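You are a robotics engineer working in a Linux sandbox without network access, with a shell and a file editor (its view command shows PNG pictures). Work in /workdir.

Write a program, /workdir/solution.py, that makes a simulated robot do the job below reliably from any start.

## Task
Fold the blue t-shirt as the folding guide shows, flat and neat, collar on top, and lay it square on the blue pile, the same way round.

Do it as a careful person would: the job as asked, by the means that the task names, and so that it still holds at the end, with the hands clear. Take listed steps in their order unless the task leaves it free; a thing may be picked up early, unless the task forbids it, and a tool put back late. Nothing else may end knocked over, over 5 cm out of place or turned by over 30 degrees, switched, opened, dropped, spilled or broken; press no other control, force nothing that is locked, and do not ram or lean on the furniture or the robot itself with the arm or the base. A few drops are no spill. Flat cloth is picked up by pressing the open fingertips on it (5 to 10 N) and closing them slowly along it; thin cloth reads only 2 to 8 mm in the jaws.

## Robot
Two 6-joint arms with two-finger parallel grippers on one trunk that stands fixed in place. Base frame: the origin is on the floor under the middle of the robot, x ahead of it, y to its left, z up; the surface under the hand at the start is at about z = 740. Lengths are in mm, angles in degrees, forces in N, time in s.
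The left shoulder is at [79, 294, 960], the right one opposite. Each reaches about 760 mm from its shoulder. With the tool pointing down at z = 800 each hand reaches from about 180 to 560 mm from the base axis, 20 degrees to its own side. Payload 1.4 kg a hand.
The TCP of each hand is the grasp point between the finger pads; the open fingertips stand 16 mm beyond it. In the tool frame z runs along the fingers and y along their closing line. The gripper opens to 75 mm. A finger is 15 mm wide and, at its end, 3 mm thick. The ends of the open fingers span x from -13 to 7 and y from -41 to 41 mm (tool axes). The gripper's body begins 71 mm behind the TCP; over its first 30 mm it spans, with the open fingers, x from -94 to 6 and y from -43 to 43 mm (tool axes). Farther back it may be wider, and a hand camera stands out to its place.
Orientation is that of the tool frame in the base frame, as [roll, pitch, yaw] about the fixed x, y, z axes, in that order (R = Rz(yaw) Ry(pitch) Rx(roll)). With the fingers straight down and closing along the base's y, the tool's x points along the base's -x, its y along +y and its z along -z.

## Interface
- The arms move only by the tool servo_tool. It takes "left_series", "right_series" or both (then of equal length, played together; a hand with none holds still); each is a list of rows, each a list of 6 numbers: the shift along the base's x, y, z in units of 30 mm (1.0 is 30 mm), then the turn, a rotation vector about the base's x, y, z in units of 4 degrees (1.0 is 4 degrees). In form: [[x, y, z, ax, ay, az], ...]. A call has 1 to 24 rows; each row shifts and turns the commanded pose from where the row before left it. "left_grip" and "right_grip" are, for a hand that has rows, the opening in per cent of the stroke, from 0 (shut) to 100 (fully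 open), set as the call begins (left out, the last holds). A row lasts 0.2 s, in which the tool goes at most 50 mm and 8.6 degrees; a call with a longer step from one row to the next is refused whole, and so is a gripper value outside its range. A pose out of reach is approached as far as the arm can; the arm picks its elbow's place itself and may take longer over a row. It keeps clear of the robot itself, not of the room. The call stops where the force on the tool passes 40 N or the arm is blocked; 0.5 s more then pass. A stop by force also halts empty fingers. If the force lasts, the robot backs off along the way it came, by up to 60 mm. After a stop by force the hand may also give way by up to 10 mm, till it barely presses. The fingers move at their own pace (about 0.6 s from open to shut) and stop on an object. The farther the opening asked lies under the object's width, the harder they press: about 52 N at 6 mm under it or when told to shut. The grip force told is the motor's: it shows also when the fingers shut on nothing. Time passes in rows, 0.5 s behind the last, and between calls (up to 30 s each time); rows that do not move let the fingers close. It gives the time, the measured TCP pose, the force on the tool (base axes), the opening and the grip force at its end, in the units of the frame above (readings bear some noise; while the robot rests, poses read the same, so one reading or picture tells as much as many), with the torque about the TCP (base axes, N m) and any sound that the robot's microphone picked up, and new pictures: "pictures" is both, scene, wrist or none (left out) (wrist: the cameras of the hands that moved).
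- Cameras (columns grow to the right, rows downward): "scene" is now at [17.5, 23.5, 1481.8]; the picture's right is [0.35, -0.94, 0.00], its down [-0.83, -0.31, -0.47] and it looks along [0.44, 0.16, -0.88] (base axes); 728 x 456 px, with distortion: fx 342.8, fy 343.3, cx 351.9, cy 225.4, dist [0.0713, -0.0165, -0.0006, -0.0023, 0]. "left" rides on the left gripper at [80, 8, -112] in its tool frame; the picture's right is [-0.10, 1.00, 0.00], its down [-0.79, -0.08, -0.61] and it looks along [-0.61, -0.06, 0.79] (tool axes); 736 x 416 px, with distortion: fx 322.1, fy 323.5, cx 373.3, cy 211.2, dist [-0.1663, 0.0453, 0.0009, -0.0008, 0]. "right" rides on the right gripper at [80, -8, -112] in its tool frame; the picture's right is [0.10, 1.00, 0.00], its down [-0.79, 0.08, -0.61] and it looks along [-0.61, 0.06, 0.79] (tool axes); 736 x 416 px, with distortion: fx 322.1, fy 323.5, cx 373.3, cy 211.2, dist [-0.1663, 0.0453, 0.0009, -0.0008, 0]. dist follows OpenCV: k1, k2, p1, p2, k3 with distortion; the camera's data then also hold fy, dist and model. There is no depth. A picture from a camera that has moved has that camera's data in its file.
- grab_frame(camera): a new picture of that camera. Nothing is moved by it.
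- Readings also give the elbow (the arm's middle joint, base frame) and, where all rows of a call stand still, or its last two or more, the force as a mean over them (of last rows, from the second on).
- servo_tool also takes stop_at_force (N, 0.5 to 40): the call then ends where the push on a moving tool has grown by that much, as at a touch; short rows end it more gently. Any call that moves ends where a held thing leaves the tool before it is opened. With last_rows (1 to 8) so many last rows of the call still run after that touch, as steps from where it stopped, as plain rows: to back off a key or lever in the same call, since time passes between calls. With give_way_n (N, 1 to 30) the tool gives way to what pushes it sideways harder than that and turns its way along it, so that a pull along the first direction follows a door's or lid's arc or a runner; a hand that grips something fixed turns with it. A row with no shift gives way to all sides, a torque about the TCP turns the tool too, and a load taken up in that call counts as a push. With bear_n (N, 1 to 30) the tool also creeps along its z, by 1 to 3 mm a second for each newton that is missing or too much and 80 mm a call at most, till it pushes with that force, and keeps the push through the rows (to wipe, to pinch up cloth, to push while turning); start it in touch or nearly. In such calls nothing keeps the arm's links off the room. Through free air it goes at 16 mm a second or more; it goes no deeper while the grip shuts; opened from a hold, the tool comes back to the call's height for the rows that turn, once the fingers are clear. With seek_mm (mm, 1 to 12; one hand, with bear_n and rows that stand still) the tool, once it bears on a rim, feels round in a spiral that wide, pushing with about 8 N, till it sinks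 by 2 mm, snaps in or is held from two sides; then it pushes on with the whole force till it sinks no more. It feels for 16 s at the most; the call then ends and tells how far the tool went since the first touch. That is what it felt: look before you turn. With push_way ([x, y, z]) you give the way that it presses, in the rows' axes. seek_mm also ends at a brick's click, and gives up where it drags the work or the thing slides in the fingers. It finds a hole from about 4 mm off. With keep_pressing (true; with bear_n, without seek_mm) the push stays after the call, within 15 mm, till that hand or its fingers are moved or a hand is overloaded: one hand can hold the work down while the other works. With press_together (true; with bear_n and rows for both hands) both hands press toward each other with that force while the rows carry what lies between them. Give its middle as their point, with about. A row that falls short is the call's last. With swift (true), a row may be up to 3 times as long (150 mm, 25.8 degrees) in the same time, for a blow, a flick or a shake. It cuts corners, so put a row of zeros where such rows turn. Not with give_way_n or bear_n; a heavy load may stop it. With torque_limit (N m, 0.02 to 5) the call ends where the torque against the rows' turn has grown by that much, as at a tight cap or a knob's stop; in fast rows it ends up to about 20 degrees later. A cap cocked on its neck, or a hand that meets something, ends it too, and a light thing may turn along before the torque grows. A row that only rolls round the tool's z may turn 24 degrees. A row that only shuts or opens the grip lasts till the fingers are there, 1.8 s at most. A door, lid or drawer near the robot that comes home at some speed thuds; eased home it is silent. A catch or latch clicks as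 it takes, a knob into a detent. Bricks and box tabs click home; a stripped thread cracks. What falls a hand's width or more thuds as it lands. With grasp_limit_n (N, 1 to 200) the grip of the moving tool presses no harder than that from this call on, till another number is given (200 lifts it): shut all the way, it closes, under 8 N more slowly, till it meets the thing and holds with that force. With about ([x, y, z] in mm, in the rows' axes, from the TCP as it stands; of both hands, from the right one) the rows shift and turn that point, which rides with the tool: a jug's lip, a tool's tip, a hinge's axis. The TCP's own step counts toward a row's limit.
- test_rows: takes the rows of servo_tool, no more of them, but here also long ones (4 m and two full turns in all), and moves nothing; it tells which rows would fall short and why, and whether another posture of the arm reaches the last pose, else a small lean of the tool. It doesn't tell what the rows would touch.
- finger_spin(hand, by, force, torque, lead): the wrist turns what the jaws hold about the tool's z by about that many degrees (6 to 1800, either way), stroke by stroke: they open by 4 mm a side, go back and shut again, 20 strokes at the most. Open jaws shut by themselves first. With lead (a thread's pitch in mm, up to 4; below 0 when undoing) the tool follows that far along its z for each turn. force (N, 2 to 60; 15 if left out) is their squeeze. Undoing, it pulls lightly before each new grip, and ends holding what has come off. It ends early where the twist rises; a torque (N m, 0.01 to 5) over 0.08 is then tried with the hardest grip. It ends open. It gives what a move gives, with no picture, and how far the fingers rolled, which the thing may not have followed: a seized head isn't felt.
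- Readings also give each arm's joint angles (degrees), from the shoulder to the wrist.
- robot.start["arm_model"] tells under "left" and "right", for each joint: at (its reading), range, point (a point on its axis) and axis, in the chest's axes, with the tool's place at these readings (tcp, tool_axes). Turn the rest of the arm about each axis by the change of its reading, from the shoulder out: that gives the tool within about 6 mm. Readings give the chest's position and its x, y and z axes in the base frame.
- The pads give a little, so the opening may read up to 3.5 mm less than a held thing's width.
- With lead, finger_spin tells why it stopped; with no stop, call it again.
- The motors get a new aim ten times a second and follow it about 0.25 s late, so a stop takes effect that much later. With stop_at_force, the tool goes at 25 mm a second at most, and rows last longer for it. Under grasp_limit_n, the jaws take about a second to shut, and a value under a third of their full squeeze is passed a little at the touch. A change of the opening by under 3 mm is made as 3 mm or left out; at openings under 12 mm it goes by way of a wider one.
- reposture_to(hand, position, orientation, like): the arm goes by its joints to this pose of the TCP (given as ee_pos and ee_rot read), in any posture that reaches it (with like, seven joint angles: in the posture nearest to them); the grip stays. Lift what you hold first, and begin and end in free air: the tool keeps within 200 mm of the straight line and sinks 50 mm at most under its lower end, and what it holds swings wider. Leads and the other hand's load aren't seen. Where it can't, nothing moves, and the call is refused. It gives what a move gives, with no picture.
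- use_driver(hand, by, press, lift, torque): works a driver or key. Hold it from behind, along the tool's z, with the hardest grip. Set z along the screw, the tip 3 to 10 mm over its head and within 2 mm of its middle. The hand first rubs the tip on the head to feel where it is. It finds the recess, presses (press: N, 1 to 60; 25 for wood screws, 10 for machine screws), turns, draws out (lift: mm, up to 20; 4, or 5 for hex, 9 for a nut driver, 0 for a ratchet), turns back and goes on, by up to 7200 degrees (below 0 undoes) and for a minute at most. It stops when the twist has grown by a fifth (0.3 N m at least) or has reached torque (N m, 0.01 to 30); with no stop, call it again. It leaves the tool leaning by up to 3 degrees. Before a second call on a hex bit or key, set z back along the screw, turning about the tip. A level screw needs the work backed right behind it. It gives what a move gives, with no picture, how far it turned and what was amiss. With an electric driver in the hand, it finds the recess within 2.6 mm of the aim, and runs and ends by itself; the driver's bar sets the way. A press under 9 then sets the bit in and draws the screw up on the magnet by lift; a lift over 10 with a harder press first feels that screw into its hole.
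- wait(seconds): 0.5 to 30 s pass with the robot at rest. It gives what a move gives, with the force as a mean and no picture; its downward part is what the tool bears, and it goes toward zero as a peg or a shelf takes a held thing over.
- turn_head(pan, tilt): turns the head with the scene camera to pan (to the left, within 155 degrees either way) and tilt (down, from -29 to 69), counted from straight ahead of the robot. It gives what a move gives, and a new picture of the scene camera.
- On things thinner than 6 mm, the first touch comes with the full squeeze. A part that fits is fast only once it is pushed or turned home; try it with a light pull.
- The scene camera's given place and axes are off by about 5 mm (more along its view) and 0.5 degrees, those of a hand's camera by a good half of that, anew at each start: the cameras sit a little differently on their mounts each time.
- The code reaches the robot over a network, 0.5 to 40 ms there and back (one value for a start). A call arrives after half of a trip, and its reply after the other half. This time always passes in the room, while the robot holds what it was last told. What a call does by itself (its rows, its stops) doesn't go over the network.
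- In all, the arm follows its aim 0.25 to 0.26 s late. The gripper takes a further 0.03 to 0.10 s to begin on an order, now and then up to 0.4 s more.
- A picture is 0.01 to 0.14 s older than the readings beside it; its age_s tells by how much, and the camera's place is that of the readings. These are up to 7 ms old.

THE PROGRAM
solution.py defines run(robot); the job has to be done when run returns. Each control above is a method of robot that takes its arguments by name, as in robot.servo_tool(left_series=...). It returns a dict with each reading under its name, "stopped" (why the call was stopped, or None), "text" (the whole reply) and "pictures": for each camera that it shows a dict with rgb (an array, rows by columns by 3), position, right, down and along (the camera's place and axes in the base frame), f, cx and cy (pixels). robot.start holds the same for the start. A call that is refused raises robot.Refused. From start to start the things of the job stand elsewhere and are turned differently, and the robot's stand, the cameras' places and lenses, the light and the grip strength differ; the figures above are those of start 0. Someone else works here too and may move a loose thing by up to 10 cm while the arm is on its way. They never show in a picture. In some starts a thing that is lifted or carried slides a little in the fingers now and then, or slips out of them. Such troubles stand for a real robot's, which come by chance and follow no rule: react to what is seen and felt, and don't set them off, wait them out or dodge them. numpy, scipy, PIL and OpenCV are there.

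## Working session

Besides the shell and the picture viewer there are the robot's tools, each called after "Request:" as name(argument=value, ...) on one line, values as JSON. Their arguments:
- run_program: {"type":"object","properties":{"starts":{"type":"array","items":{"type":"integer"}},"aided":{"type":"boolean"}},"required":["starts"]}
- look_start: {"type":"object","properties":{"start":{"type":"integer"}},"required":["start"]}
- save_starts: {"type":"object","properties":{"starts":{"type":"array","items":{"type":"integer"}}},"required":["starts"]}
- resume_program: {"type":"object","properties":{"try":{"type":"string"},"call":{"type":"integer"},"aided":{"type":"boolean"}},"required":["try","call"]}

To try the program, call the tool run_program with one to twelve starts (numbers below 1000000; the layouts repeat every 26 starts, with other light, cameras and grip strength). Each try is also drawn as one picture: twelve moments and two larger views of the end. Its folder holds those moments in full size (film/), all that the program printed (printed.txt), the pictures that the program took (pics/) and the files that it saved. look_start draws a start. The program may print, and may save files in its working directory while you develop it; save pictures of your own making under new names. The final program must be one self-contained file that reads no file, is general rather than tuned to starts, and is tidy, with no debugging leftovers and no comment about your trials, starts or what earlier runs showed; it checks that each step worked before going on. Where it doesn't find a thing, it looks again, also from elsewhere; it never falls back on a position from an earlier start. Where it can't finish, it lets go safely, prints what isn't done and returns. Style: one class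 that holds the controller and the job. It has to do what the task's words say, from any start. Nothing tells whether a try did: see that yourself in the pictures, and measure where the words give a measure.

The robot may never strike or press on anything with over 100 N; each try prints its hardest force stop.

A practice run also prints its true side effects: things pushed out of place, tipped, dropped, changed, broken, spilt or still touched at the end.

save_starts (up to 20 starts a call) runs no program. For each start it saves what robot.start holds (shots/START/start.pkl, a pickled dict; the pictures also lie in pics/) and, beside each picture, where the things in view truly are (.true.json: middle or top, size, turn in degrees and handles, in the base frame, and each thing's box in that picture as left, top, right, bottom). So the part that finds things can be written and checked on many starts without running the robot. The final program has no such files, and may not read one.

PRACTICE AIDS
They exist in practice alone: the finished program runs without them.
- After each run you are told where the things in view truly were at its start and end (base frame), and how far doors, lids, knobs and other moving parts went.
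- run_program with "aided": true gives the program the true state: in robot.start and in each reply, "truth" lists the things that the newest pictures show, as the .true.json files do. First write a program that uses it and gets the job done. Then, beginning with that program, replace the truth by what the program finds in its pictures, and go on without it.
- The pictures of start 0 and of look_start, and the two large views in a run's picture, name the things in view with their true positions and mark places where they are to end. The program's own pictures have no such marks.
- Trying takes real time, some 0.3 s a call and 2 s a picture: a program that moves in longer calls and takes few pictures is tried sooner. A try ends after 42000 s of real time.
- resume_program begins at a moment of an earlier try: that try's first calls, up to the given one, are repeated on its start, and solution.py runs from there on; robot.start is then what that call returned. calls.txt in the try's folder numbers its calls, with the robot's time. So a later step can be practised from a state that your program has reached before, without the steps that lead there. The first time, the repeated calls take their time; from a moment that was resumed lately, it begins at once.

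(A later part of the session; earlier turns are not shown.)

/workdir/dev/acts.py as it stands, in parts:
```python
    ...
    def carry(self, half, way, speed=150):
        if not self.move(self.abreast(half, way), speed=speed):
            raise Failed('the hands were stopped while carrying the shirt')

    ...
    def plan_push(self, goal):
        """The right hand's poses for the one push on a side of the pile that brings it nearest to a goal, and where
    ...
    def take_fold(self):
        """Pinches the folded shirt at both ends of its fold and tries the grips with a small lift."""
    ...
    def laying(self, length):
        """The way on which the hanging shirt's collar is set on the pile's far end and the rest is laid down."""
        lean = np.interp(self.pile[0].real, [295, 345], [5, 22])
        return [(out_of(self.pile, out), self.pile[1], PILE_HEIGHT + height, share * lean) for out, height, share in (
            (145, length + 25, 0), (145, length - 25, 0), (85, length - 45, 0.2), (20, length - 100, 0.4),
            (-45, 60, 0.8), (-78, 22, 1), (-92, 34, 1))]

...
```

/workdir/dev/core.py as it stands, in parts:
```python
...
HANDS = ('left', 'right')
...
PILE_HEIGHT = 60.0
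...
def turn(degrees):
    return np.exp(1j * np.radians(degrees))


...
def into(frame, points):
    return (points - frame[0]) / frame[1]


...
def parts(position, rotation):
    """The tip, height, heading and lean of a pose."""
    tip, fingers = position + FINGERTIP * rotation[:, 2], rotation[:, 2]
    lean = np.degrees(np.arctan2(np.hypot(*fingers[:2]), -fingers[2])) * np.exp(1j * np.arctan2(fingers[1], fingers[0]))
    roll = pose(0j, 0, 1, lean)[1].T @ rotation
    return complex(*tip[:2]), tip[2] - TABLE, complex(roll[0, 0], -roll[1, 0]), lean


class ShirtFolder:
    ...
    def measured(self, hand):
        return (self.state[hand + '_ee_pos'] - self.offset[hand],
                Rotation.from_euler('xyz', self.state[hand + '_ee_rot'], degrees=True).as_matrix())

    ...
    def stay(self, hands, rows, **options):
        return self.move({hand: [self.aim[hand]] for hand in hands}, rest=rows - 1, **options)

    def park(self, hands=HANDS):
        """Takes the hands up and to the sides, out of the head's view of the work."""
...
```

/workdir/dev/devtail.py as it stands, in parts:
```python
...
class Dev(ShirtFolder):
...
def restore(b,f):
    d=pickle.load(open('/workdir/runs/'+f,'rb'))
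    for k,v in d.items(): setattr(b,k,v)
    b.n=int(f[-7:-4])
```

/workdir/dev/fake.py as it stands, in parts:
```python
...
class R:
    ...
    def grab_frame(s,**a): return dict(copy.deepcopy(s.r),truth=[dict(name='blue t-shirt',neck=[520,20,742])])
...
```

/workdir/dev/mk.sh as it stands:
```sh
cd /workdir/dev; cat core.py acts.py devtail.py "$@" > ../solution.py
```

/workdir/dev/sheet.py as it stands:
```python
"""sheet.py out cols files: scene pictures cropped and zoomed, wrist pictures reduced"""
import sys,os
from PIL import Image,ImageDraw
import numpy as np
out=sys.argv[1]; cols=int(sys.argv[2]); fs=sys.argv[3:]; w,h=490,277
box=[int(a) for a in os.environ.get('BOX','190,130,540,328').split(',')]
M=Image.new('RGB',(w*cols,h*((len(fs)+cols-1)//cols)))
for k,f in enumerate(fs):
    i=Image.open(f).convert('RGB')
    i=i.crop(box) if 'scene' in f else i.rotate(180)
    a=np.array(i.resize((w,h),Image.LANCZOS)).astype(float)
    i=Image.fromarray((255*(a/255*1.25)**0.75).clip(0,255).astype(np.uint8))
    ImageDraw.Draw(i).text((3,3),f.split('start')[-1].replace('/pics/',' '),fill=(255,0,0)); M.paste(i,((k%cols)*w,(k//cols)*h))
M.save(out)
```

View /tmp/a.png

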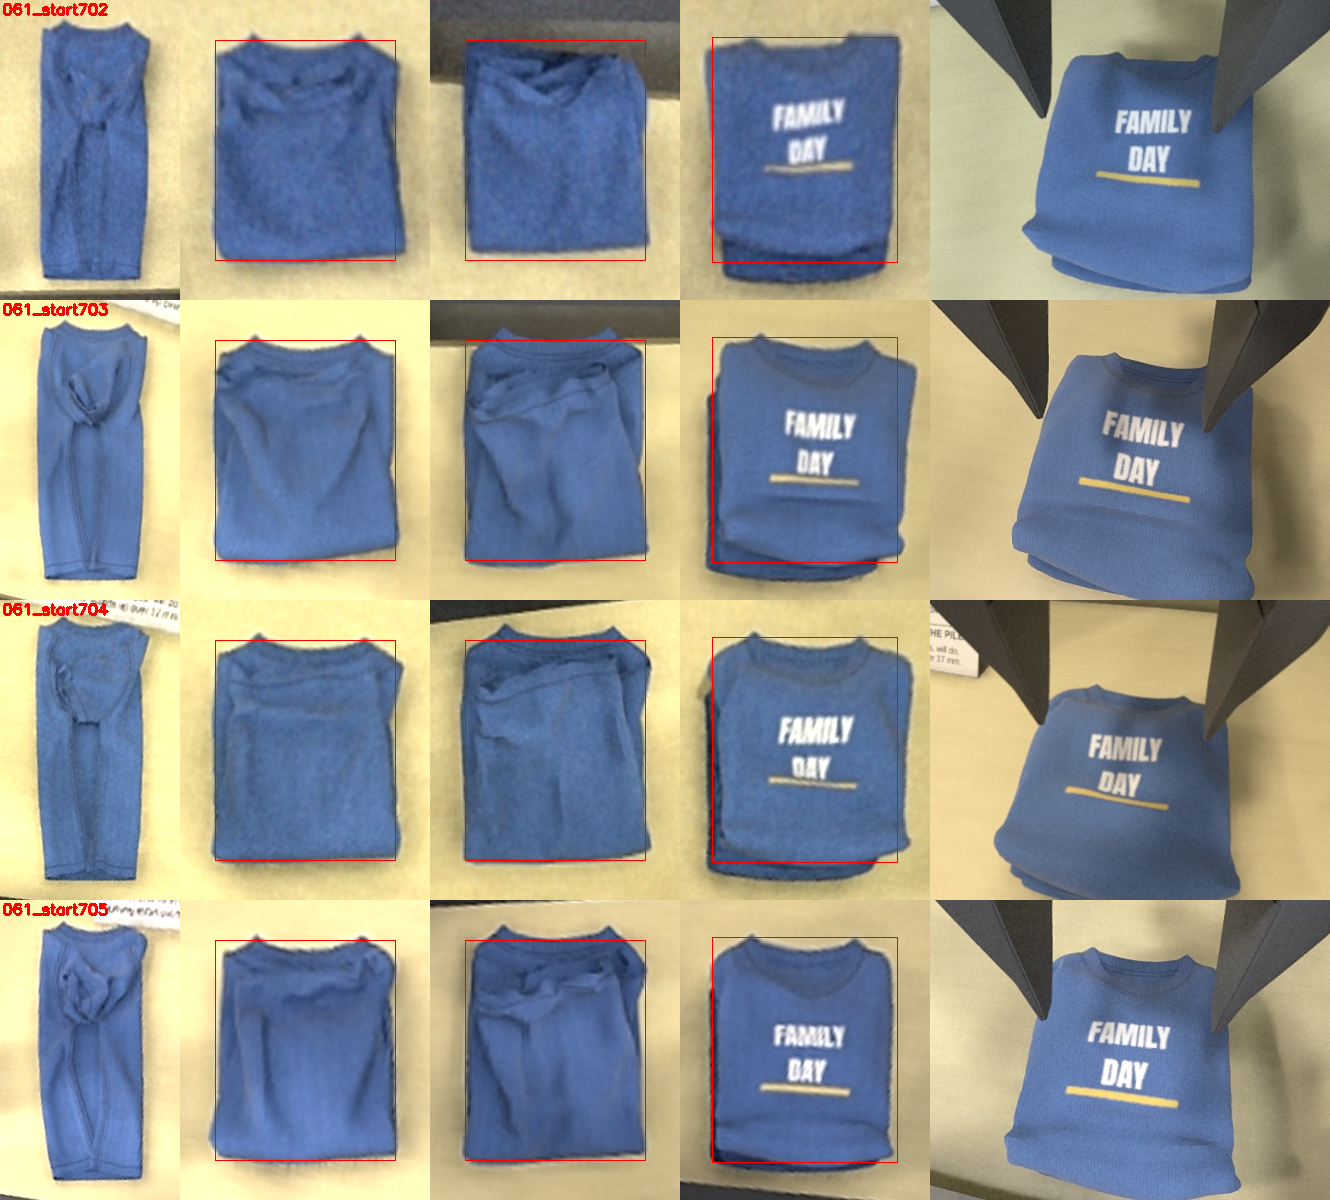

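View /tmp/b.png

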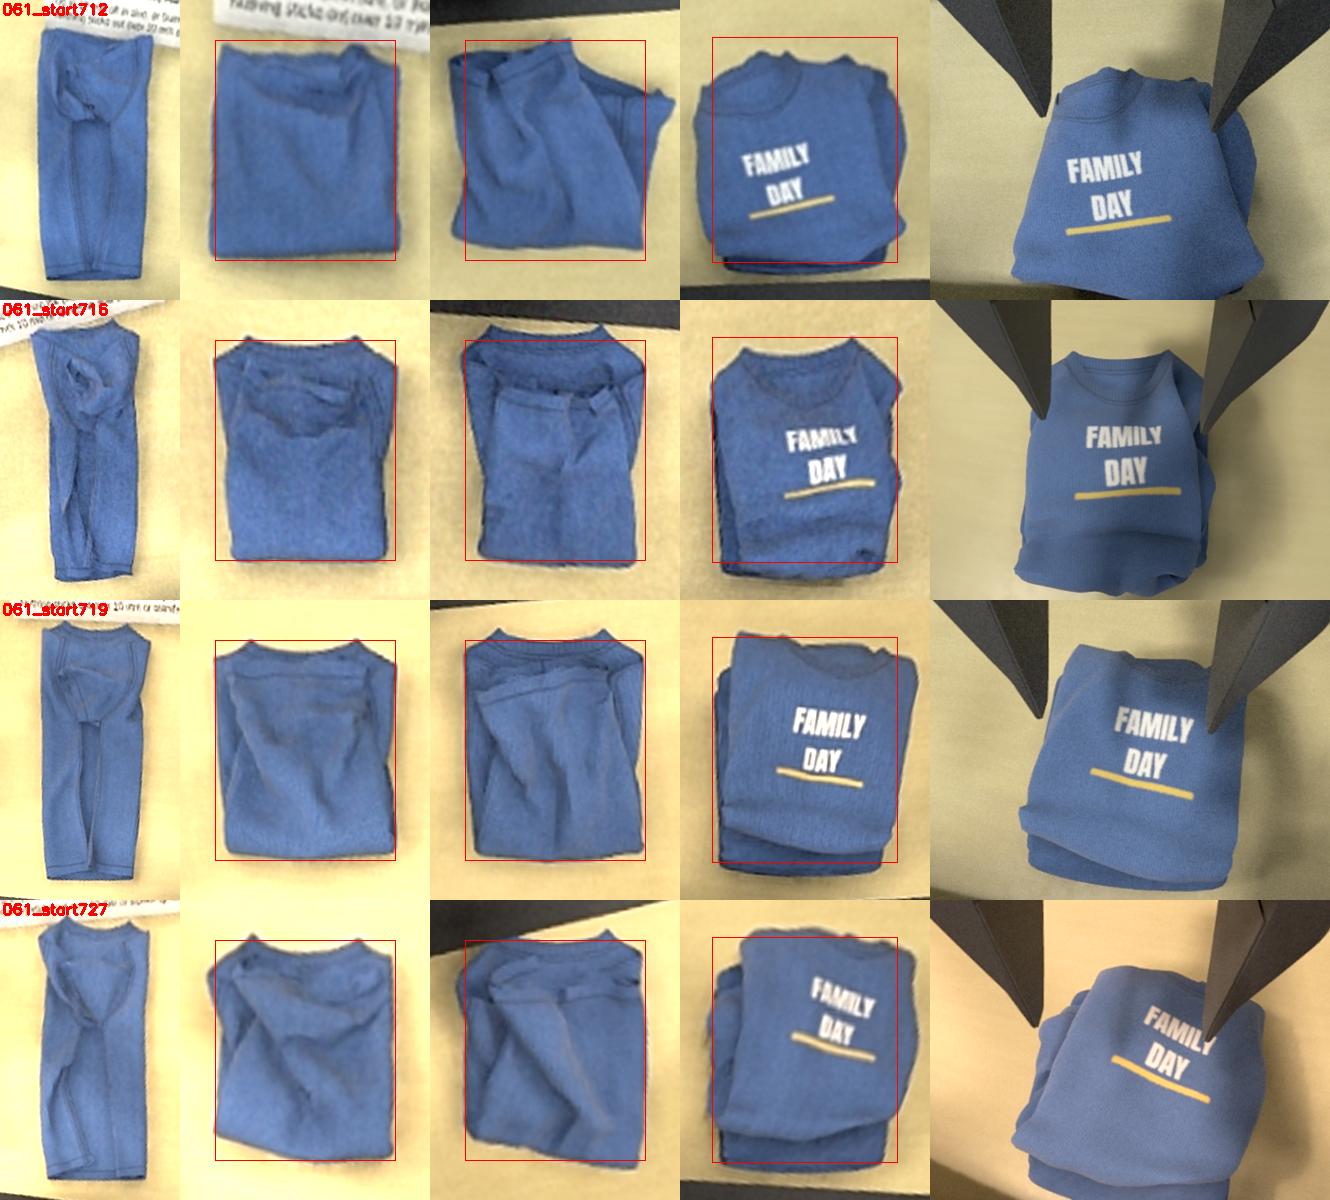

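View /tmp/c.png

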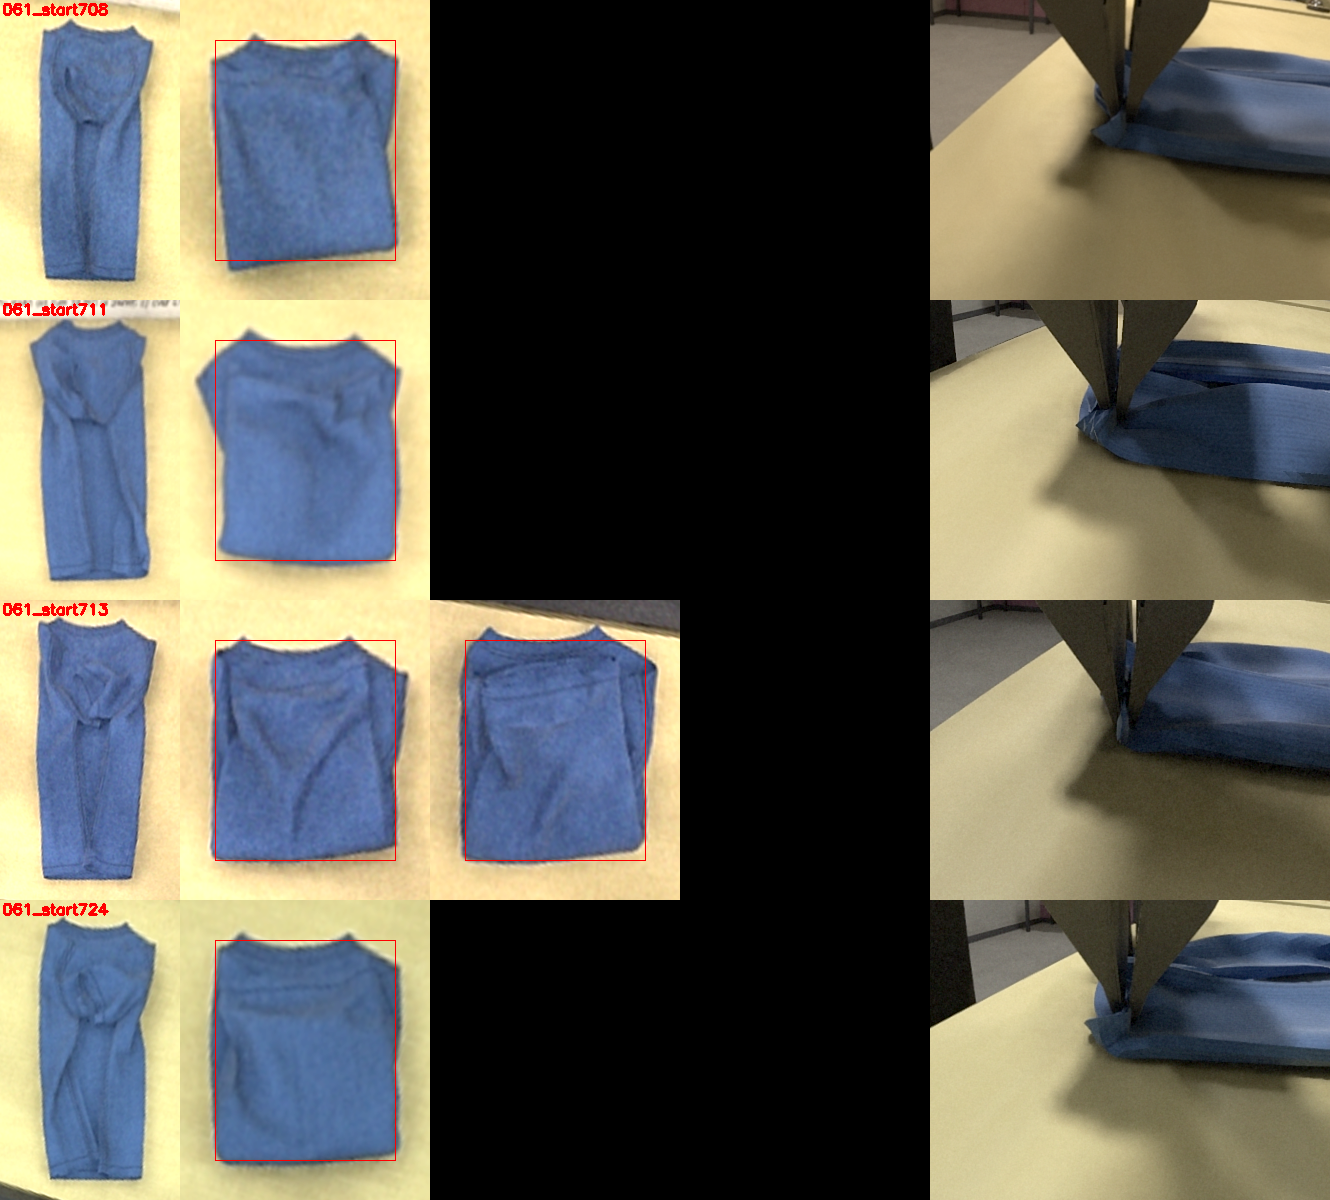

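```bash
cd /workdir/runs; for s in 708 724; do echo == $s; awk '/STAGE shift_pile/{n++} n>=1' 061_start$s/log.txt | grep -v "touch\|park" | sed 's/look {.*PILE/PILE/' | cut -c1-170 | head -30; done; echo == 711; awk '/STAGE turn_round/{n++} n>=1' 061_start711/log.txt | grep -v "look {\|^pile\|park" | cut -c1-230 | head -12
```

```text
== 708
STAGE shift_pile call 106 real 1714
107 shift_pile r t 149.5 [ 500.1 -605.4  775.6] off [ 4.5 -1.6  1.3] F [-5.3, 3.2, 0.7] cop - w 75.1  
112 shift_pile r t 158.0 [ 451.8 -319.6  882.3] off [ 0.4 -1.9 -3.4] F [-0.6, 1.3, -0.5] cop - w 75.1  
114 PILE []
pile 480,-182 6deg True
115 shift_pile r t 166.7 [498.8 -46.6 773.8] off [-1.5  2.2  1.8] F [-4.6, -3.9, 1.0] cop - w 75.1  
120 shift_pile r t 172.8 [508.2 -98.3 895.6] off [ 2.3  0.6 -2.3] F [-0.8, -0.9, -0.9] cop - w 75.1  
122 PILE []
pile 476,-203 -2deg True
123 shift_pile r t 181.5 [ 501.6 -335.4  764.3] off [-0.3  1.2  0.6] F [-2.5, 0.2, 0.4] cop - w 75.1  
128 shift_pile r t 187.6 [ 502.9 -304.2  891.2] off [ 2.7 -0.5 -0.8] F [2.6, -0.6, -0.3] cop - w 75.1  
130 PILE []
pile 476,-169 -6deg True
131 shift_pile r t 196.4 [495.7 -39.8 774. ] off [0.8 0.5 3. ] F [-0.4, 0.0, -0.5] cop - w 75.1  
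137 shift_pile r t 203.4 [469.6 -97.6 891.7] off [ 1.4  1.  -1.7] F [3.6, 2.6, -0.4] cop - w 75.1  
139 PILE []
pile 471,-189 -9deg True
140 shift_pile r t 213.2 [486.5 -58.2 767.6] off [-0.2  1.5 -1.3] F [-5.4, -3.3, 0.3] cop - w 75.1  
144 shift_pile r t 218.8 [ 457.6 -103.4  888. ] off [ 1.   0.4 -3.7] F [-0.8, -1.9, -1.2] cop - w 75.1  
146 PILE []
pile 469,-208 -14deg True
147 shift_pile r t 228.4 [483.5 -76.  767.1] off [2.1 0.5 0. ] F [-5.2, -3.6, 0.6] cop - w 75.1  
151 shift_pile r t 233.9 [ 437.4 -122.2  885.3] off [ 1.2 -0.8 -2.8] F [1.7, 0.7, -1.5] cop - w 75.1  
153 PILE []
pile 466,-227 -14deg True
STAGE shift_pile call 154 real 1885
155 shift_pile r t 244.1 [475.8 -89.6 767.9] off [2.5 3.5 2.6] F [-1.0, -0.6, 0.9] cop - w 75.1  
161 shift_pile r t 253.0 [ 461.1 -343.8  885.5] off [-0.3  1.7 -1.1] F [0.7, 0.1, -1.5] cop - w 75.1  
163 PILE [([444.0, -456.0], -105.0), ([446.0, -466.0], -103.0), ([450.0, -468.0], -100.0)]
pile 435,-438 -15deg True
== 724
STAGE shift_pile call 101 real 1651
102 shift_pile r t 144.8 [ 415.  -566.9  765.7] off [-2.8 -3.9  2. ] F [-2.7, 2.5, 0.9] cop - w 74.5  
107 shift_pile r t 153.3 [ 522.7 -318.9  893.8] off [-2.  -7.9 -1.6] F [1.7, -0.5, -0.4] cop - w 74.5  
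109 PILE []
pile 506,-198 9deg True
110 shift_pile r t 161.2 [ 523.7 -334.7  766.4] off [ 1.  -4.8  0.3] F [-4.5, 1.0, 0.4] cop - w 74.5  
115 shift_pile r t 167.4 [ 488.  -292.8  889.4] off [-3.6 -6.9 -1.4] F [2.5, 0.1, -1.1] cop - w 74.5  
117 PILE []
pile 504,-167 -2deg True
118 shift_pile r t 176.4 [523.  -46.4 775.1] off [-1.  -8.1  0.5] F [-5.2, -2.6, 2.1] cop - w 74.5  
122 shift_pile r t 181.9 [ 507.3 -104.4  897.6] off [-2.6 -5.9 -0.6] F [0.3, 0.5, 0.4] cop - w 74.5  
124 PILE []
pile 496,-220 -3deg True
125 shift_pile r t 190.7 [ 511.3 -361.8  768.8] off [-3.5 -7.5  3.4] F [-4.3, 0.7, 0.7] cop - w 74.5  
131 shift_pile r t 197.6 [ 507.  -305.4  894.6] off [-2.1 -8.1  1.3] F [3.5, -1.0, -0.3] cop - w 74.5  
133 PILE []
pile 496,-182 -3deg True
134 shift_pile r t 206.4 [514.  -57.6 772. ] off [-0.3 -4.5 -0.7] F [-3.4, -2.7, 1.2] cop - w 74.5  
139 shift_pile r t 212.6 [ 492.1 -110.3  895.5] off [-5.  -7.4 -1.1] F [2.7, 0.9, -0.9] cop - w 74.5  
141 PILE []
pile 482,-226 -9deg True
142 shift_pile r t 221.3 [ 502.8 -371.3  766. ] off [ 0.3 -7.2  2.3] F [-2.8, 1.2, 0.3] cop - w 74.5  
147 shift_pile r t 227.4 [ 513.9 -313.2  893.4] off [-0.5 -5.7 -0.7] F [0.5, 0.5, -1.6] cop - w 74.5  
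149 PILE []
pile 481,-189 -5deg True
STAGE shift_pile call 150 real 1800
151 shift_pile r t 237.0 [484.3 -58.2 773.3] off [1.1 0.3 4.6] F [-2.1, -2.2, -0.5] cop - w 74.5  
156 shift_pile r t 244.9 [ 506.8 -315.1  892.6] off [-2.4  0.  -0.1] F [4.4, 1.5, -0.3] cop - w 74.5  
158 PILE [([428.0, -402.0], -127.0), ([427.0, -404.0], -126.0), ([431.0, -406.0], -124.0)]
pile 424,-401 -38deg True
== 711
STAGE turn_round call 85 real 1346
86 turn_round l t 126.2 [418.1 -60.9 776. ] off [0.8 0.8 0. ] F [-3.9, 3.3, 0.0] cop - w 75.0  
87 touch l t 126.9 [416.9 -61.  771.9] off [-0.4  0.7 -1.1] F [-2.6, 4.1, 0.7] cop - w 75.0  
88 touch l t 127.7 [417.2 -61.1 770.5] off [-0.1  0.6  0.5] F [-0.5, 0.6, 1.3] cop - w 75.0  
89 touch l t 128.4 [417.1 -61.  767.2] off [-0.2  0.7  0.1] F [0.6, 0.2, 2.7] cop - w 75.0  
90 touch l t 129.1 [417.2 -61.2 766.1] off [-0.1  0.5  1.5] F [-0.9, 0.8, 3.3] cop - w 75.0  
91 touch l t 129.8 [417.4 -60.9 764.3] off [0.1 0.8 1.9] F [-1.5, 1.7, 4.3] cop 7 w 75.0  
92 touch l t 130.6 [417.7 -60.9 763.8] off [0.4 0.8 3.3] F [-0.4, 0.8, 5.5] cop -12 w 75.0  
93 turn_round.press l t 131.7 [420.7 -56.3 763.2] off [  92.8 -202.8    2.7] F [2.1, -2.1, 7.8] cop -43 w 74.8  
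   ! left hand out of reach, approached as far as the arm can: row 3 (row 3: the arm can't take that pose from this posture; short by 1.0 mm and 4.0 degrees)
packet 418,-57 -169deg (220+181j)
96 turn_round l t 140.9 [412.2 -59.7 788.6] off [-6.3 -1.8 12.6] F [-1.8, 1.8, 1.3] cop - w 75.0  
```

```bash
cd /workdir/dev; cat > t1.py <<'E'
def run(robot):
    import glob,re
    b=Dev(robot)
    def fr(w): x,y=map(float,w[0].split(',')); return complex(x,y),turn(float(w[1][:-3]))
    for d in sorted(glob.glob('/workdir/runs/061_*')):
        st=None; n=0; last=None
        for l in open(d+'/log.txt'):
            w=l.split()
            if w[0]=='STAGE':
                st=w[1]
                if st=='shift_pile':
                    n+=1
                    if n==1: home=last; x=np.clip(last[0].real-50,320,400); goal=(x-200j,turn((x-400)/15)); b.pile_height=60
                    else: goal=home
                if st=='lay_on_pile': b.pile_height=82; keep=last
            if w[0]=='pile':
                new=fr(w[1:3])
                if st=='lay_on_pile': new=keep
                if st=='shift_pile' and abs(new[0]-last[0])>45:
                    b.pile=last; path,end=b.plan_push(goal)
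                    a=np.angle(end[1]/last[1],deg=True); a2=np.angle(new[1]/last[1],deg=True); v=into(last,end[0]); v2=into(last,new[0])
                    sl=lambda v,a:(np.angle(v,deg=True)-a/2+45)%90-45
                    print(d[-3:],n,b.fr(last),'plan len %d turn %.0f slant %.0f'%(abs(v),a,sl(v,a)),' got len %d turn %.0f slant %.0f'%(abs(v2),a2,sl(v2,a2)),' miss',np.round(new[0]-end[0]))
                last=new
E
sh mk.sh t1.py; python fake.py 24
```

```text
702 1 417,-323 -21deg plan len 125 turn 19 slant 12  got len 128 turn 19 slant 3  miss (20+2j)
702 2 436,-196 -2deg plan len 130 turn -20 slant 4  got len 106 turn -22 slant 1  miss (-4+25j)
704 1 476,-465 -2deg plan len 275 turn 14 slant 12  got len 269 turn 17 slant 0  miss (48+5j)
704 2 444,-197 15deg plan len 270 turn -13 slant 0  got len 254 turn -14 slant 1  miss (1+16j)
708 1 481,-473 -3deg plan len 285 turn 14 slant 12  got len 291 turn 9 slant -1  miss (78+17j)
708 2 466,-227 -14deg plan len 244 turn 12 slant 12  got len 213 turn -1 slant 6  miss (-49+33j)
712 1 294,-356 -2deg plan len 159 turn 0 slant -8  got len 163 turn 0 slant -3  miss (-13+5j)
712 2 309,-193 -2deg plan len 165 turn 0 slant -4  got len 144 turn -5 slant -3  miss (-3+21j)
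713 1 409,-316 6deg plan len 125 turn -6 slant 12  got len 126 turn -8 slant 7  miss (13+4j)
713 2 390,-191 -2deg plan len 125 turn 6 slant 8  got len 117 turn 0 slant 4  miss (-16+6j)
716 1 417,-365 15deg plan len 175 turn -18 slant 12  got len 171 turn -18 slant 11  miss (6-2j)
716 2 368,-201 -3deg plan len 169 turn 17 slant 12  got len 178 turn 11 slant 5  miss (-28-15j)
719 1 327,-273 7deg plan len 74 turn -11 slant 4  got len 76 turn -10 slant 0  miss (4+1j)
719 2 324,-197 -3deg plan len 75 turn 11 slant -0  got len 61 turn 6 slant 1  miss (-2+14j)
724 1 461,-431 -36deg plan len 235 turn 47 slant 12  got len 237 turn 45 slant 3  miss (43-2j)
724 1 504,-167 -2deg plan len 55 turn 0 slant -12  got len 53 turn -1 slant -6  miss (5+0j)
724 1 496,-182 -3deg plan len 44 turn 2 slant -12  got len 46 turn -6 slant -12  miss (-3-0j)
724 2 481,-189 -5deg plan len 245 turn -24 slant 12  got len 219 turn -33 slant 6  miss (-35+32j)
727 1 322,-266 6deg plan len 65 turn -10 slant 0  got len 78 turn -2 slant -1  miss (-5+13j)
727 2 316,-188 4deg plan len 79 turn 0 slant 0  got len 57 turn 3 slant 3  miss (3+23j)
time 0.0
```

```bash
cd /workdir/runs; for s in 719 727; do echo == $s; awk '/STAGE lay_on/{n++} /STAGE shift/{n=0} n>=1' 061_start$s/log.txt | grep -v "touch\|park\|look {" | cut -c1-190 | head -42; done; echo == 712; awk '/STAGE fold_hem/{n++} /STAGE shift/{n=0} n>=1' 061_start712/log.txt | grep -v "look {\|^pile\|park\|touch" | cut -c1-200 | head -40; grep packet 061_start713/log.txt; grep -h "40 N\|force on" 061_*/log.txt | cut -c1-200
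```

```text
== 719
STAGE lay_on_pile call 117 real 1778
pile 324,-197 -3deg True
packet 333,117 175deg (220+173j)
119 pinch l t 181.3 [444.1 185.4 786.4] off [1.5 3.2 3. ] F [-2.6, 0.4, 0.9] cop - w 43.6  
119 pinch r t 181.3 [432.   42.2 784.6] off [ 1.3 -1.   1.1] F [-0.5, 0.7, 2.3] cop - w 43.6  
locate left (-0+9j) 0.97 offset [  1.  -14.    6.9]
locate right (-2+3j) 0.98 offset [0.  0.  0.7]
120 pinch l t 182.1 [443.  183.4 771.1] off [1.1 2.8 2.8] F [-1.3, 0.1, 1.5] cop - w 43.6  
120 pinch r t 182.1 [431.6  40.6 769.6] off [ 1.5 -3.1 -0.7] F [2.8, 1.1, -0.6] cop - w 43.6  
locate left (-1-2j) 0.97 offset [ 1. -5.  4.]
locate right (-0-3j) 0.98 offset [-2.   3.   4.1]
127 pinch.press l t 187.9 [420.9 180.7 758. ] off [-0.7 -3.8  5.5] F [4.1, 0.1, 12.4] cop -12 w 5.6  
127 pinch.press r t 187.9 [412.3  55.3 757.9] off [3.6 6.8 2.5] F [-1.2, -2.8, 10.6] cop -1 w 5.9  
128 take_fold.carry l t 188.8 [418.7 185.6 780.4] off [ 0.1 -0.9 -3.5] F [3.1, -0.9, -1.5] cop - w 5.0  
128 take_fold.carry r t 188.8 [406.1  48.4 777.8] off [-0.5  1.  -6.1] F [3.1, 1.8, -0.8] cop - w 5.5  
129 lay_on_pile.carry l t 191.8 [ 386.2  194.4 1061.2] off [-0.5 -1.4 -5.2] F [0.5, -2.1, -0.8] cop - w 4.8  
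129 lay_on_pile.carry r t 191.8 [ 375.4   46.6 1063. ] off [ 0.   3.5 -3.3] F [-2.5, -0.1, -3.3] cop - w 5.5  
131 lay_on_pile.carry l t 198.2 [ 251.2 -126.8  840.1] off [ 4.4 -9.1  4.7] F [0.9, -4.7, 1.9] cop - w 4.8  
131 lay_on_pile.carry r t 198.2 [ 240.5 -265.2  833.5] off [ 2.2  3.7 -1.9] F [2.5, 1.6, 1.1] cop - w 5.4  
132 lay_on_pile.stay l t 203.8 [ 249.2 -120.2  835.4] off [ 2.4 -2.5  0. ] F [-1.1, 1.3, 0.1] cop - w 31.8  
132 lay_on_pile.stay r t 203.8 [ 238.7 -267.3  831.7] off [ 0.4  1.6 -3.7] F [1.6, 0.7, -0.2] cop - w 32.5  
133 lay_on_pile.carry l t 204.7 [ 236.1 -117.1  843.8] off [ 3.3 -0.2 -3.6] F [0.3, -3.1, -0.2] cop - w 31.8  
133 lay_on_pile.carry r t 204.7 [ 225.5 -267.1  841.6] off [ 1.1  1.  -5.8] F [0.4, 0.2, -1.8] cop - w 32.5  
pile 355,-222 -12deg True
== 727
STAGE lay_on_pile call 119 real 1697
pile 316,-188 4deg True
packet 329,125 169deg (217+177j)
121 pinch l t 176.6 [448.9 178.4 786. ] off [ 3.  -1.7  2.6] F [-0.7, 0.4, 1.1] cop - w 44.1  
121 pinch r t 176.6 [420.7  39.8 788.1] off [ 1.  -1.4  4.7] F [0.1, -0.3, 1.0] cop - w 44.5  
locate left (10+14j) 0.92 offset [-14.  -21.    8.2]
locate right (-6+8j) 0.97 offset [0.  0.  2.3]
122 pinch l t 177.6 [444.4 178.8 769.5] off [-0.  -2.1  0.7] F [-3.5, 1.0, 0.2] cop - w 44.1  
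122 pinch r t 177.6 [419.8  39.4 768.5] off [ 0.6 -2.5  1.8] F [1.5, 0.8, 0.7] cop - w 44.5  
locate left (-2-5j) 0.94 offset [-4.  -7.   2.2]
locate right (2+3j) 0.97 offset [-6.   8.   2.9]
130 pinch.press l t 184.2 [425.3 183.2 756. ] off [-0.1 -6.7  3.4] F [0.8, 0.0, 10.8] cop -3 w 6.2  
130 pinch.press r t 184.2 [399.4  47.2 757.8] off [3.3 4.3 5.7] F [1.2, -1.4, 6.7] cop -3 w 1.6  
131 let_go.stay l t 185.2 [423.6 183.7 755.9] off [-1.8 -6.2  3.9] F [2.1, 1.1, 11.5] cop 9 w 22.0  
131 let_go.stay r t 185.2 [398.9  46.7 756.9] off [2.8 3.8 3.1] F [0.1, -1.2, 8.9] cop -22 w 21.4  
132 let_go l t 186.3 [426.5 184.  792.2] off [ 1.1 -5.9 -4.8] F [0.8, 0.2, -1.2] cop - w 22.2  
132 let_go r t 186.3 [395.2  41.  795.8] off [-0.9 -1.9 -3. ] F [0.8, 0.1, -1.2] cop - w 21.4  
pile 316,-188 4deg True
packet 314,132 167deg (217+180j)
135 pinch l t 195.8 [428.7 183.2 779.6] off [-1.  -0.9 -4.9] F [0.2, -0.7, 1.1] cop - w 48.2  
135 pinch r t 195.8 [400.9  47.4 784.4] off [ 1.7 -0.1 -0.2] F [-3.6, -2.1, 1.2] cop - w 47.5  
locate left (-1+1j) 0.96 offset [ -6.  -12.    2.2]
locate right (2-2j) 0.97 offset [-4.  11.   2.9]
136 pinch l t 196.5 [429.7 182.7 774.3] off [-0.5 -1.8 -3.2] F [-2.2, 0.4, -0.4] cop - w 48.2  
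136 pinch r t 196.5 [398.8  47.  772.9] off [ 0.5 -0.6  0.2] F [-0.7, 0.8, 1.0] cop - w 47.6  
locate left (-1-0j) 0.96 offset [ -7.  -11.    1.7]
locate right (1+1j) 0.97 offset [-2.  9.  3.]
144 pinch.press l t 203.1 [422.5 182.1 758.3] off [13.9 -7.4  3. ] F [-0.9, 1.2, 3.5] cop - w 9.4 stopped in row 4 (left hand): the force on the tool passed its limit at 40 N (the readings a
144 pinch.press r t 203.1 [382.5  56.5 762.1] off [7.8 4.8 7.2] F [-3.4, -3.6, 2.9] cop - w 7.4 stopped in row 4 (left hand): the force on the tool passed its limit at 40 N (the readings are
145 let_go.stay l t 208.6 [422.9 181.6 758.2] off [ 0.4 -0.5 -0.1] F [-1.8, 0.8, 0.4] cop - w 22.4  
145 let_go.stay r t 208.6 [384.1  55.9 761.5] off [ 1.6 -0.6 -0.6] F [0.5, -0.3, 1.0] cop - w 22.4  
146 let_go l t 209.8 [424.5 180.6 801.9] off [ 2.  -1.5 -1.4] F [1.7, 1.1, -2.3] cop - w 22.2  
146 let_go r t 209.8 [382.5  55.7 802.6] off [ 0.  -0.8 -4.5] F [0.6, -0.2, -1.0] cop - w 22.4  
pile 316,-188 4deg True
packet 312,137 167deg (219+180j)
149 pinch l t 219.0 [420.7 191.3 780.5] off [ 2.4  0.8 -1.3] F [-0.7, -0.3, 1.2] cop - w 44.2  
149 pinch r t 219.0 [386.7  54.7 780.2] off [-1.2 -1.3 -1.5] F [-0.4, -0.4, 2.1] cop - w 44.5  
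locate left (-0-4j) 0.93 offset [ -8.  -11.    1.7]
locate right (-3-2j) 0.97 offset [-1. 10.  3.]
150 pinch l t 219.8 [420.3 191.6 770.2] off [ 3.2  1.5 -0.9] F [-0.4, 0.0, 2.0] cop - w 44.2  
150 pinch r t 219.8 [388.   53.6 769.2] off [-0.6 -3.  -2.1] F [0.5, 0.1, 0.4] cop - w 44.5  
locate left (2+7j) 0.92 offset [ -8.  -15.    7.4]
== 712
STAGE fold_hem call 79 real 985
80 slide l t 106.8 [604.8 113.7 766.3] off [ 1.9 -0.9  0.8] F [1.7, -0.3, 5.1] cop 8 w 30.6  
81 slide.press l t 107.5 [613.7 112.7 765.8] off [ 1.5 -1.9  0.3] F [-7.3, 1.3, 3.7] cop - w 30.6  
shirt 234,32 11deg 0.7 ([74, 80, 86, 87, 89, 91, 90, 89, 84], [87, 87, 93, 95, 94, 94, 94, 100, 107])
84 slide l t 115.2 [607.  109.2 766.4] off [ 1.8 -1.6  0.9] F [-0.8, -0.1, 3.7] cop - w 30.6  
87 slide.press l t 117.6 [613.9 109.2 765.8] off [ 1.4 -1.6  4.6] F [-6.7, 1.5, 4.7] cop 13 w 30.4  
shirt 235,34 11deg 0.71 ([74, 81, 86, 87, 89, 90, 90, 90, 85], [85, 88, 91, 94, 94, 95, 94, 99, 104])
90 pinch l t 125.8 [232.4 100.9 782.7] off [ 1.9 -1.  -1.2] F [0.0, -0.5, 0.0] cop - w 36.6  
90 pinch r t 125.8 [255.9 -34.6 780.2] off [-0.  -0.5 -3.7] F [-0.4, -0.4, 1.5] cop - w 36.1  
locate left (-6-8j) 0.97 offset [-4.  -1.  -3.4]
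locate right (-7-3j) 0.97 offset [  4.  -10.   -2.9]
91 pinch l t 126.6 [230.4 101.6 772.3] off [ 0.9 -0.8 -0.8] F [0.3, 0.7, 0.7] cop - w 36.6  
91 pinch r t 126.6 [256.4 -34.4 772. ] off [ 0.5 -0.5 -3.6] F [0.8, 0.0, 1.7] cop - w 36.1  
locate left (-1+1j) 1.0 offset [-10.   -9.    2.5]
locate right (-1+1j) 0.98 offset [ -3.  -13.   -3.3]
97 pinch.press l t 131.7 [254.5  95.6 759.2] off [ 6.3 -9.1  0.8] F [-2.8, 3.9, 15.8] cop 2 w 2.5  
97 pinch.press r t 131.7 [277.3 -22.3 759.9] off [ 2.7  9.3 -1.3] F [-2.6, -3.3, 12.8] cop -11 w 2.8  
98 fold_hem.carry l t 133.8 [222.6  95.8 949.9] off [-0.3 -1.7 -3. ] F [1.5, 1.0, -2.6] cop - w 2.5  
98 fold_hem.carry r t 133.8 [249.3 -32.8 950.4] off [ 1.7  1.8 -2.5] F [1.8, 1.4, -0.1] cop - w 2.5  
100 fold_hem.carry l t 138.2 [540.4 157.  786.3] off [ 2.3 -0.1 -0.6] F [-6.2, 0.4, 0.4] cop - w 2.3  
100 fold_hem.carry r t 138.2 [557.5  20.2 787.4] off [-0.1 -0.3  1.6] F [-1.2, 0.3, 1.6] cop - w 2.5  
101 fold_hem.stay l t 139.7 [539.7 156.6 785. ] off [ 1.6 -0.5 -1.9] F [-1.6, 0.0, 0.2] cop - w 24.4  
101 fold_hem.stay r t 139.7 [557.2  19.7 785.8] off [-0.4 -0.8  0. ] F [-4.3, -0.9, 0.6] cop - w 23.7  
102 fold_hem.carry l t 140.6 [557.2 161.6 784.5] off [ 0.7  0.5 -2.4] F [4.9, -0.3, 0.2] cop - w 24.4  
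102 fold_hem.carry r t 140.6 [574.9  24.2 783. ] off [-1.2  0.5 -2.3] F [4.6, 2.1, -1.2] cop - w 23.7  
packet 508,68 12deg (204+185j)
STAGE turn_round call 104 real 1419
105 turn_round l t 150.4 [505.6  69.2 776.3] off [-2.8  1.1  0.3] F [-0.2, 0.6, 0.8] cop - w 74.8  
111 turn_round.press l t 159.3 [328.5 128.  760.2] off [10.5 -8.  -2.1] F [3.3, -0.8, 6.0] cop 22 w 74.8  
packet 338,155 145deg (194+198j)
114 turn_round l t 165.6 [338.6 154.2 777.3] off [-0.  -1.2  1.3] F [-0.9, 0.0, 1.2] cop - w 75.0  
121 turn_round.press l t 172.8 [327.  130.  763.1] off [-6.9  7.6  3.3] F [-1.4, 3.4, 7.5] cop -30 w 74.8  
packet 326,134 176deg (196+198j)
packet 441,61 7deg (210+186j)
packet 329,129 -172deg (221+187j)
packet 329,129 -172deg (221+187j)
167 shift_pile r t 264.8 [ 321.2 -280.   761.7] off [-5.1 -2.3  1.1] F [-1.2, 0.6, 3.6] cop - w 74.5 stopped in row 13 (right hand): the force on the tool passed its limit at 40 N (the readings are fr
144 pinch.press l t 203.1 [422.5 182.1 758.3] off [13.9 -7.4  3. ] F [-0.9, 1.2, 3.5] cop - w 9.4 stopped in row 4 (left hand): the force on the tool passed its limit at 40 N (the readings are from af
144 pinch.press r t 203.1 [382.5  56.5 762.1] off [7.8 4.8 7.2] F [-3.4, -3.6, 2.9] cop - w 7.4 stopped in row 4 (left hand): the force on the tool passed its limit at 40 N (the readings are from afte
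```

```bash
cd /workdir/runs; for s in 719 703; do ls 061_start$s/pics/*.png | tail -22 | xargs -n1 basename | tr '\n' ' '; echo; done
```

```text
108_right.png 110_scene.png 116_scene.png 130_scene.png 138_scene.png 139_scene.png 140_left.png 140_right.png 149_left.png 149_right.png 151_left.png 151_right.png 151_scene.png 153_left.png 153_right.png 153_scene.png 155_left.png 155_right.png 155_scene.png 157_scene.png 167_scene.png 168_right.png 
084_right.png 096_left.png 096_right.png 098_scene.png 104_scene.png 116_scene.png 117_scene.png 118_left.png 118_right.png 133_left.png 133_right.png 136_left.png 136_right.png 136_scene.png 138_left.png 138_right.png 138_scene.png 140_left.png 140_right.png 140_scene.png 142_scene.png 143_right.png 
```

```bash
cd /workdir/runs; python ../dev/sheet.py /tmp/a.png 3 061_start719/pics/151_{left,right,scene}.png 061_start719/pics/153_{left,right,scene}.png 061_start703/pics/138_{left,right,scene}.png
```

```text
(no output)
```

View /tmp/a.png

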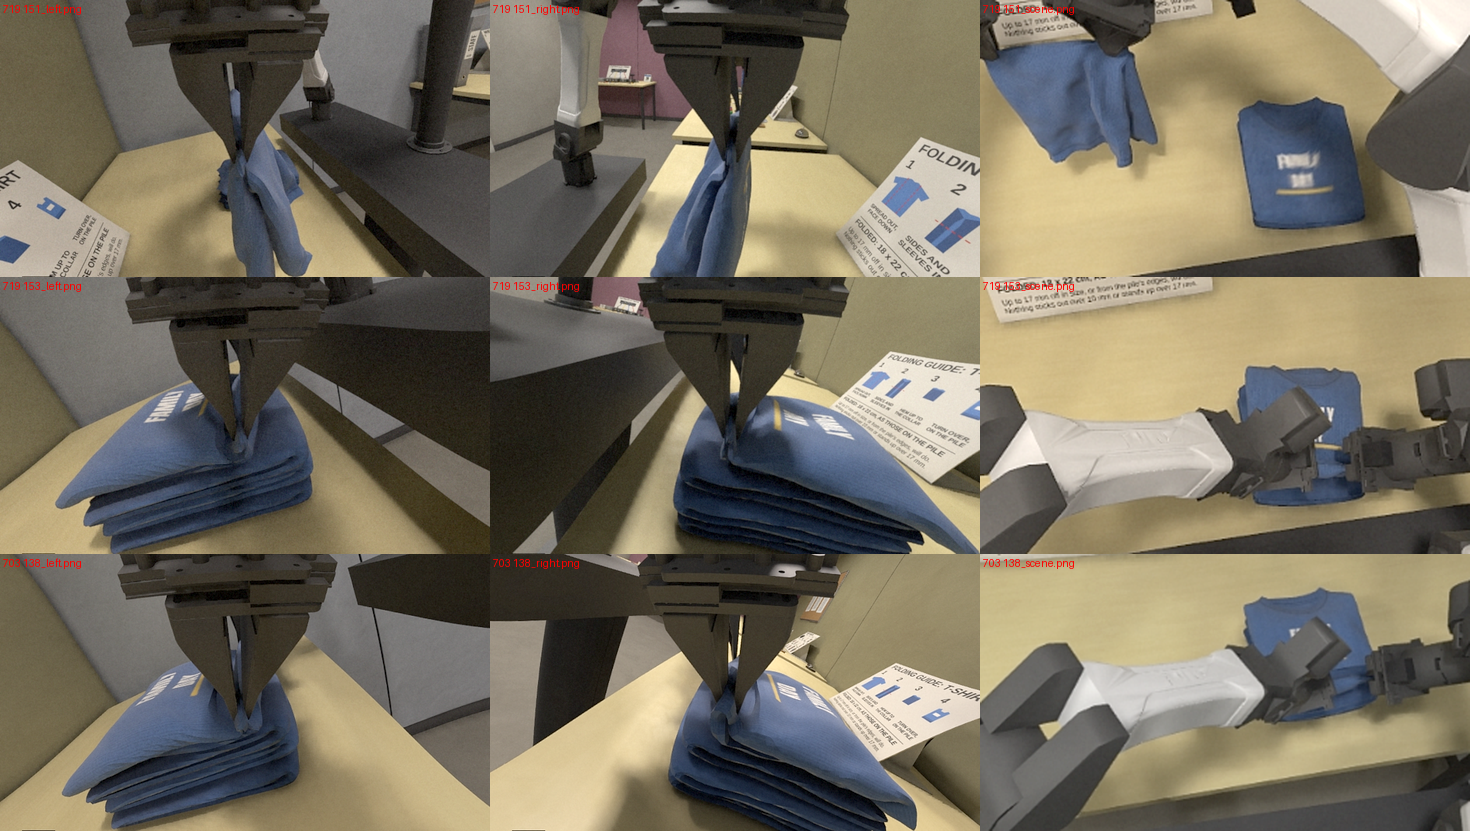

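```bash
cd /workdir/dev; cat > e25.py <<'E'
def run(robot):
    b=Dev(robot); restore(b,'061_start719/state_117.pkl'); b.shots={}
    def tell(tag,want):
        r=robot.grab_frame(camera='scene'); t=[x for x in r['truth'] if x['name']=='blue t-shirt']
        tips=[parts(*b.measured(h)) for h in HANDS]; f=(want[0],want[1])
        print(tag,'tips',[(np.round(into(f,p[0])),round(p[1]-want[2]),round(abs(p[3]))) for p in tips],t and ('neck',np.round(into(f,complex(*t[0]['neck'][:2]))),t[0]['neck'][2]-740-want[2],'mid',np.round(into(f,complex(*t[0]['centre'][:2]))),'top',t[0]['top_z']-740-want[2]))
    middle, half, length = b.take_fold()
    heading, way = -b.packet.frame[1], b.laying(length)
    tell('taken',(middle,heading,30))
    up=[(middle + out * heading, heading, height, 0) for out, height in ((-20, 110), (-30, 180), (-30, PILE_HEIGHT + length + 25))]
    b.carry(half, up); tell('up',up[-1]); b.stay(HANDS,8); tell('up',up[-1])
    for i,w in enumerate(way[:-1]):
        b.carry(half,[w]); tell(i,w)
        if i==0:
            for _ in range(3): b.stay(HANDS,1); tell(i,w)
    b.stay(HANDS, 1, opening=32); b.carry(half, way[-1:], 90); b.park(); tell('end',(*b.pile,60))
E
sh mk.sh e25.py
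```

```text
(no output)
```

Request:
resume_program(try="061_start719", call=117, aided=true)

```text
start 719: the program ran to its end; ended at 215 s after 37 calls; force stops 0; side effects: family pile was pushed out of place; picture: runs/062_start719/film.png
truly, at the start (base frame, mm): blue t-shirt middle [426.0, 153.0, 742.0], its own corners (two of the hem, then the upper outer ends) [[191.0, -8.0, 742.0], [199.0, 325.0, 742.0], [547.0, 402.0, 743.0], [535.0, -102.0, 743.0]], the middle of its top edge [629.0, 148.0, 742.0], 100% lying open; folded blue t-shirt middle [330.0, -279.0, 792.0], turned -84.0 degrees; folded blue t-shirt middle [336.0, -280.0, 771.0], turned -83.0 degrees; folded blue t-shirt middle [341.0, -276.0, 750.0], turned -86.0 degrees
truly, at the end (base frame, mm): blue t-shirt middle [333.0, -209.0, 816.0], its own corners (two of the hem, then the upper outer ends) [[427.0, -207.0, 808.0], [403.0, -254.0, 807.0], [387.0, -172.0, 822.0], [370.0, -259.0, 822.0]], the middle of its top edge [441.0, -242.0, 799.0], 27% lying open; folded blue t-shirt middle [327.0, -203.0, 792.0], turned -95.0 degrees; folded blue t-shirt middle [330.0, -212.0, 771.0], turned -94.0 degrees
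taken tips [(np.complex128(1+59j), -4, 31), (np.complex128(-1-59j), -7, 31)] ('neck', np.complex128(-181-6j), -28.0, 'mid', np.complex128(-70-5j), 'top', 16.0)
up tips [(np.complex128(66j), -6, 35), (np.complex128(-0-62j), -3, 35)] ('neck', np.complex128(15-26j), np.float64(-209.13923380645156), 'mid', np.complex128(-4-10j), 'top', np.float64(15.860766193548443))
up tips [(np.complex128(65j), -6, 35), (np.complex128(-0-62j), -2, 35)] ('neck', np.complex128(14-26j), np.float64(-208.13923380645156), 'mid', np.complex128(-5-10j), 'top', np.float64(16.860766193548443))
0 tips [(np.complex128(2+64j), 0, 56), (np.complex128(-1-63j), -5, 36)] ('neck', np.complex128(29-30j), np.float64(-209.13923380645156), 'mid', np.complex128(3-11j), 'top', np.float64(15.860766193548443))
0 tips [(np.complex128(2+63j), -1, 56), (np.complex128(-1-64j), -5, 36)] ('neck', np.complex128(23-31j), np.float64(-209.13923380645156), 'mid', np.complex128(1-11j), 'top', np.float64(15.860766193548443))
0 tips [(np.complex128(2+63j), -1, 56), (np.complex128(-1-64j), -5, 36)] ('neck', np.complex128(21-31j), np.float64(-210.13923380645156), 'mid', np.complex128(-11j), 'top', np.float64(15.860766193548443))
0 tips [(np.complex128(2+63j), -1, 56), (np.complex128(-1-64j), -5, 36)] ('neck', np.complex128(19-31j), np.float64(-210.13923380645156), 'mid', np.complex128(-11j), 'top', np.float64(15.860766193548443))
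1 tips [(np.complex128(-0+64j), -1, 51), (np.complex128(-2-64j), -6, 34)] ('neck', np.complex128(11-27j), np.float64(-211.13923380645156), 'mid', np.complex128(-4-9j), 'top', np.float64(14.860766193548443))
2 tips [(np.complex128(2+62j), -1, 40), (np.complex128(1-64j), -6, 31)] ('neck', np.complex128(38-31j), np.float64(-207.13923380645153), 'mid', np.complex128(7-9j), 'top', np.float64(15.860766193548471))
3 tips [(np.complex128(2+61j), -3, 32), (np.complex128(-0-64j), -3, 32)] ('neck', np.complex128(106-32j), np.float64(-163.13923380645153), 'mid', np.complex128(33-11j), 'top', np.float64(17.86076619354847))
4 tips [(np.complex128(2+60j), 0, 34), (np.complex128(-1-61j), -4, 33)] ('neck', np.complex128(170-33j), -80.0, 'mid', np.complex128(69-11j), 'top', 16.0)
5 tips [(np.complex128(7+58j), 3, 35), (np.complex128(2-62j), -3, 35)] ('neck', np.complex128(194-38j), -20.0, 'mid', np.complex128(86-11j), 'top', 17.0)
end tips [(np.complex128(-98+662j), 130, 1), (np.complex128(-100-408j), 130, 1)] ('neck', np.complex128(119-37j), -1.0, 'mid', np.complex128(9-10j), 'top', 38.0)
```

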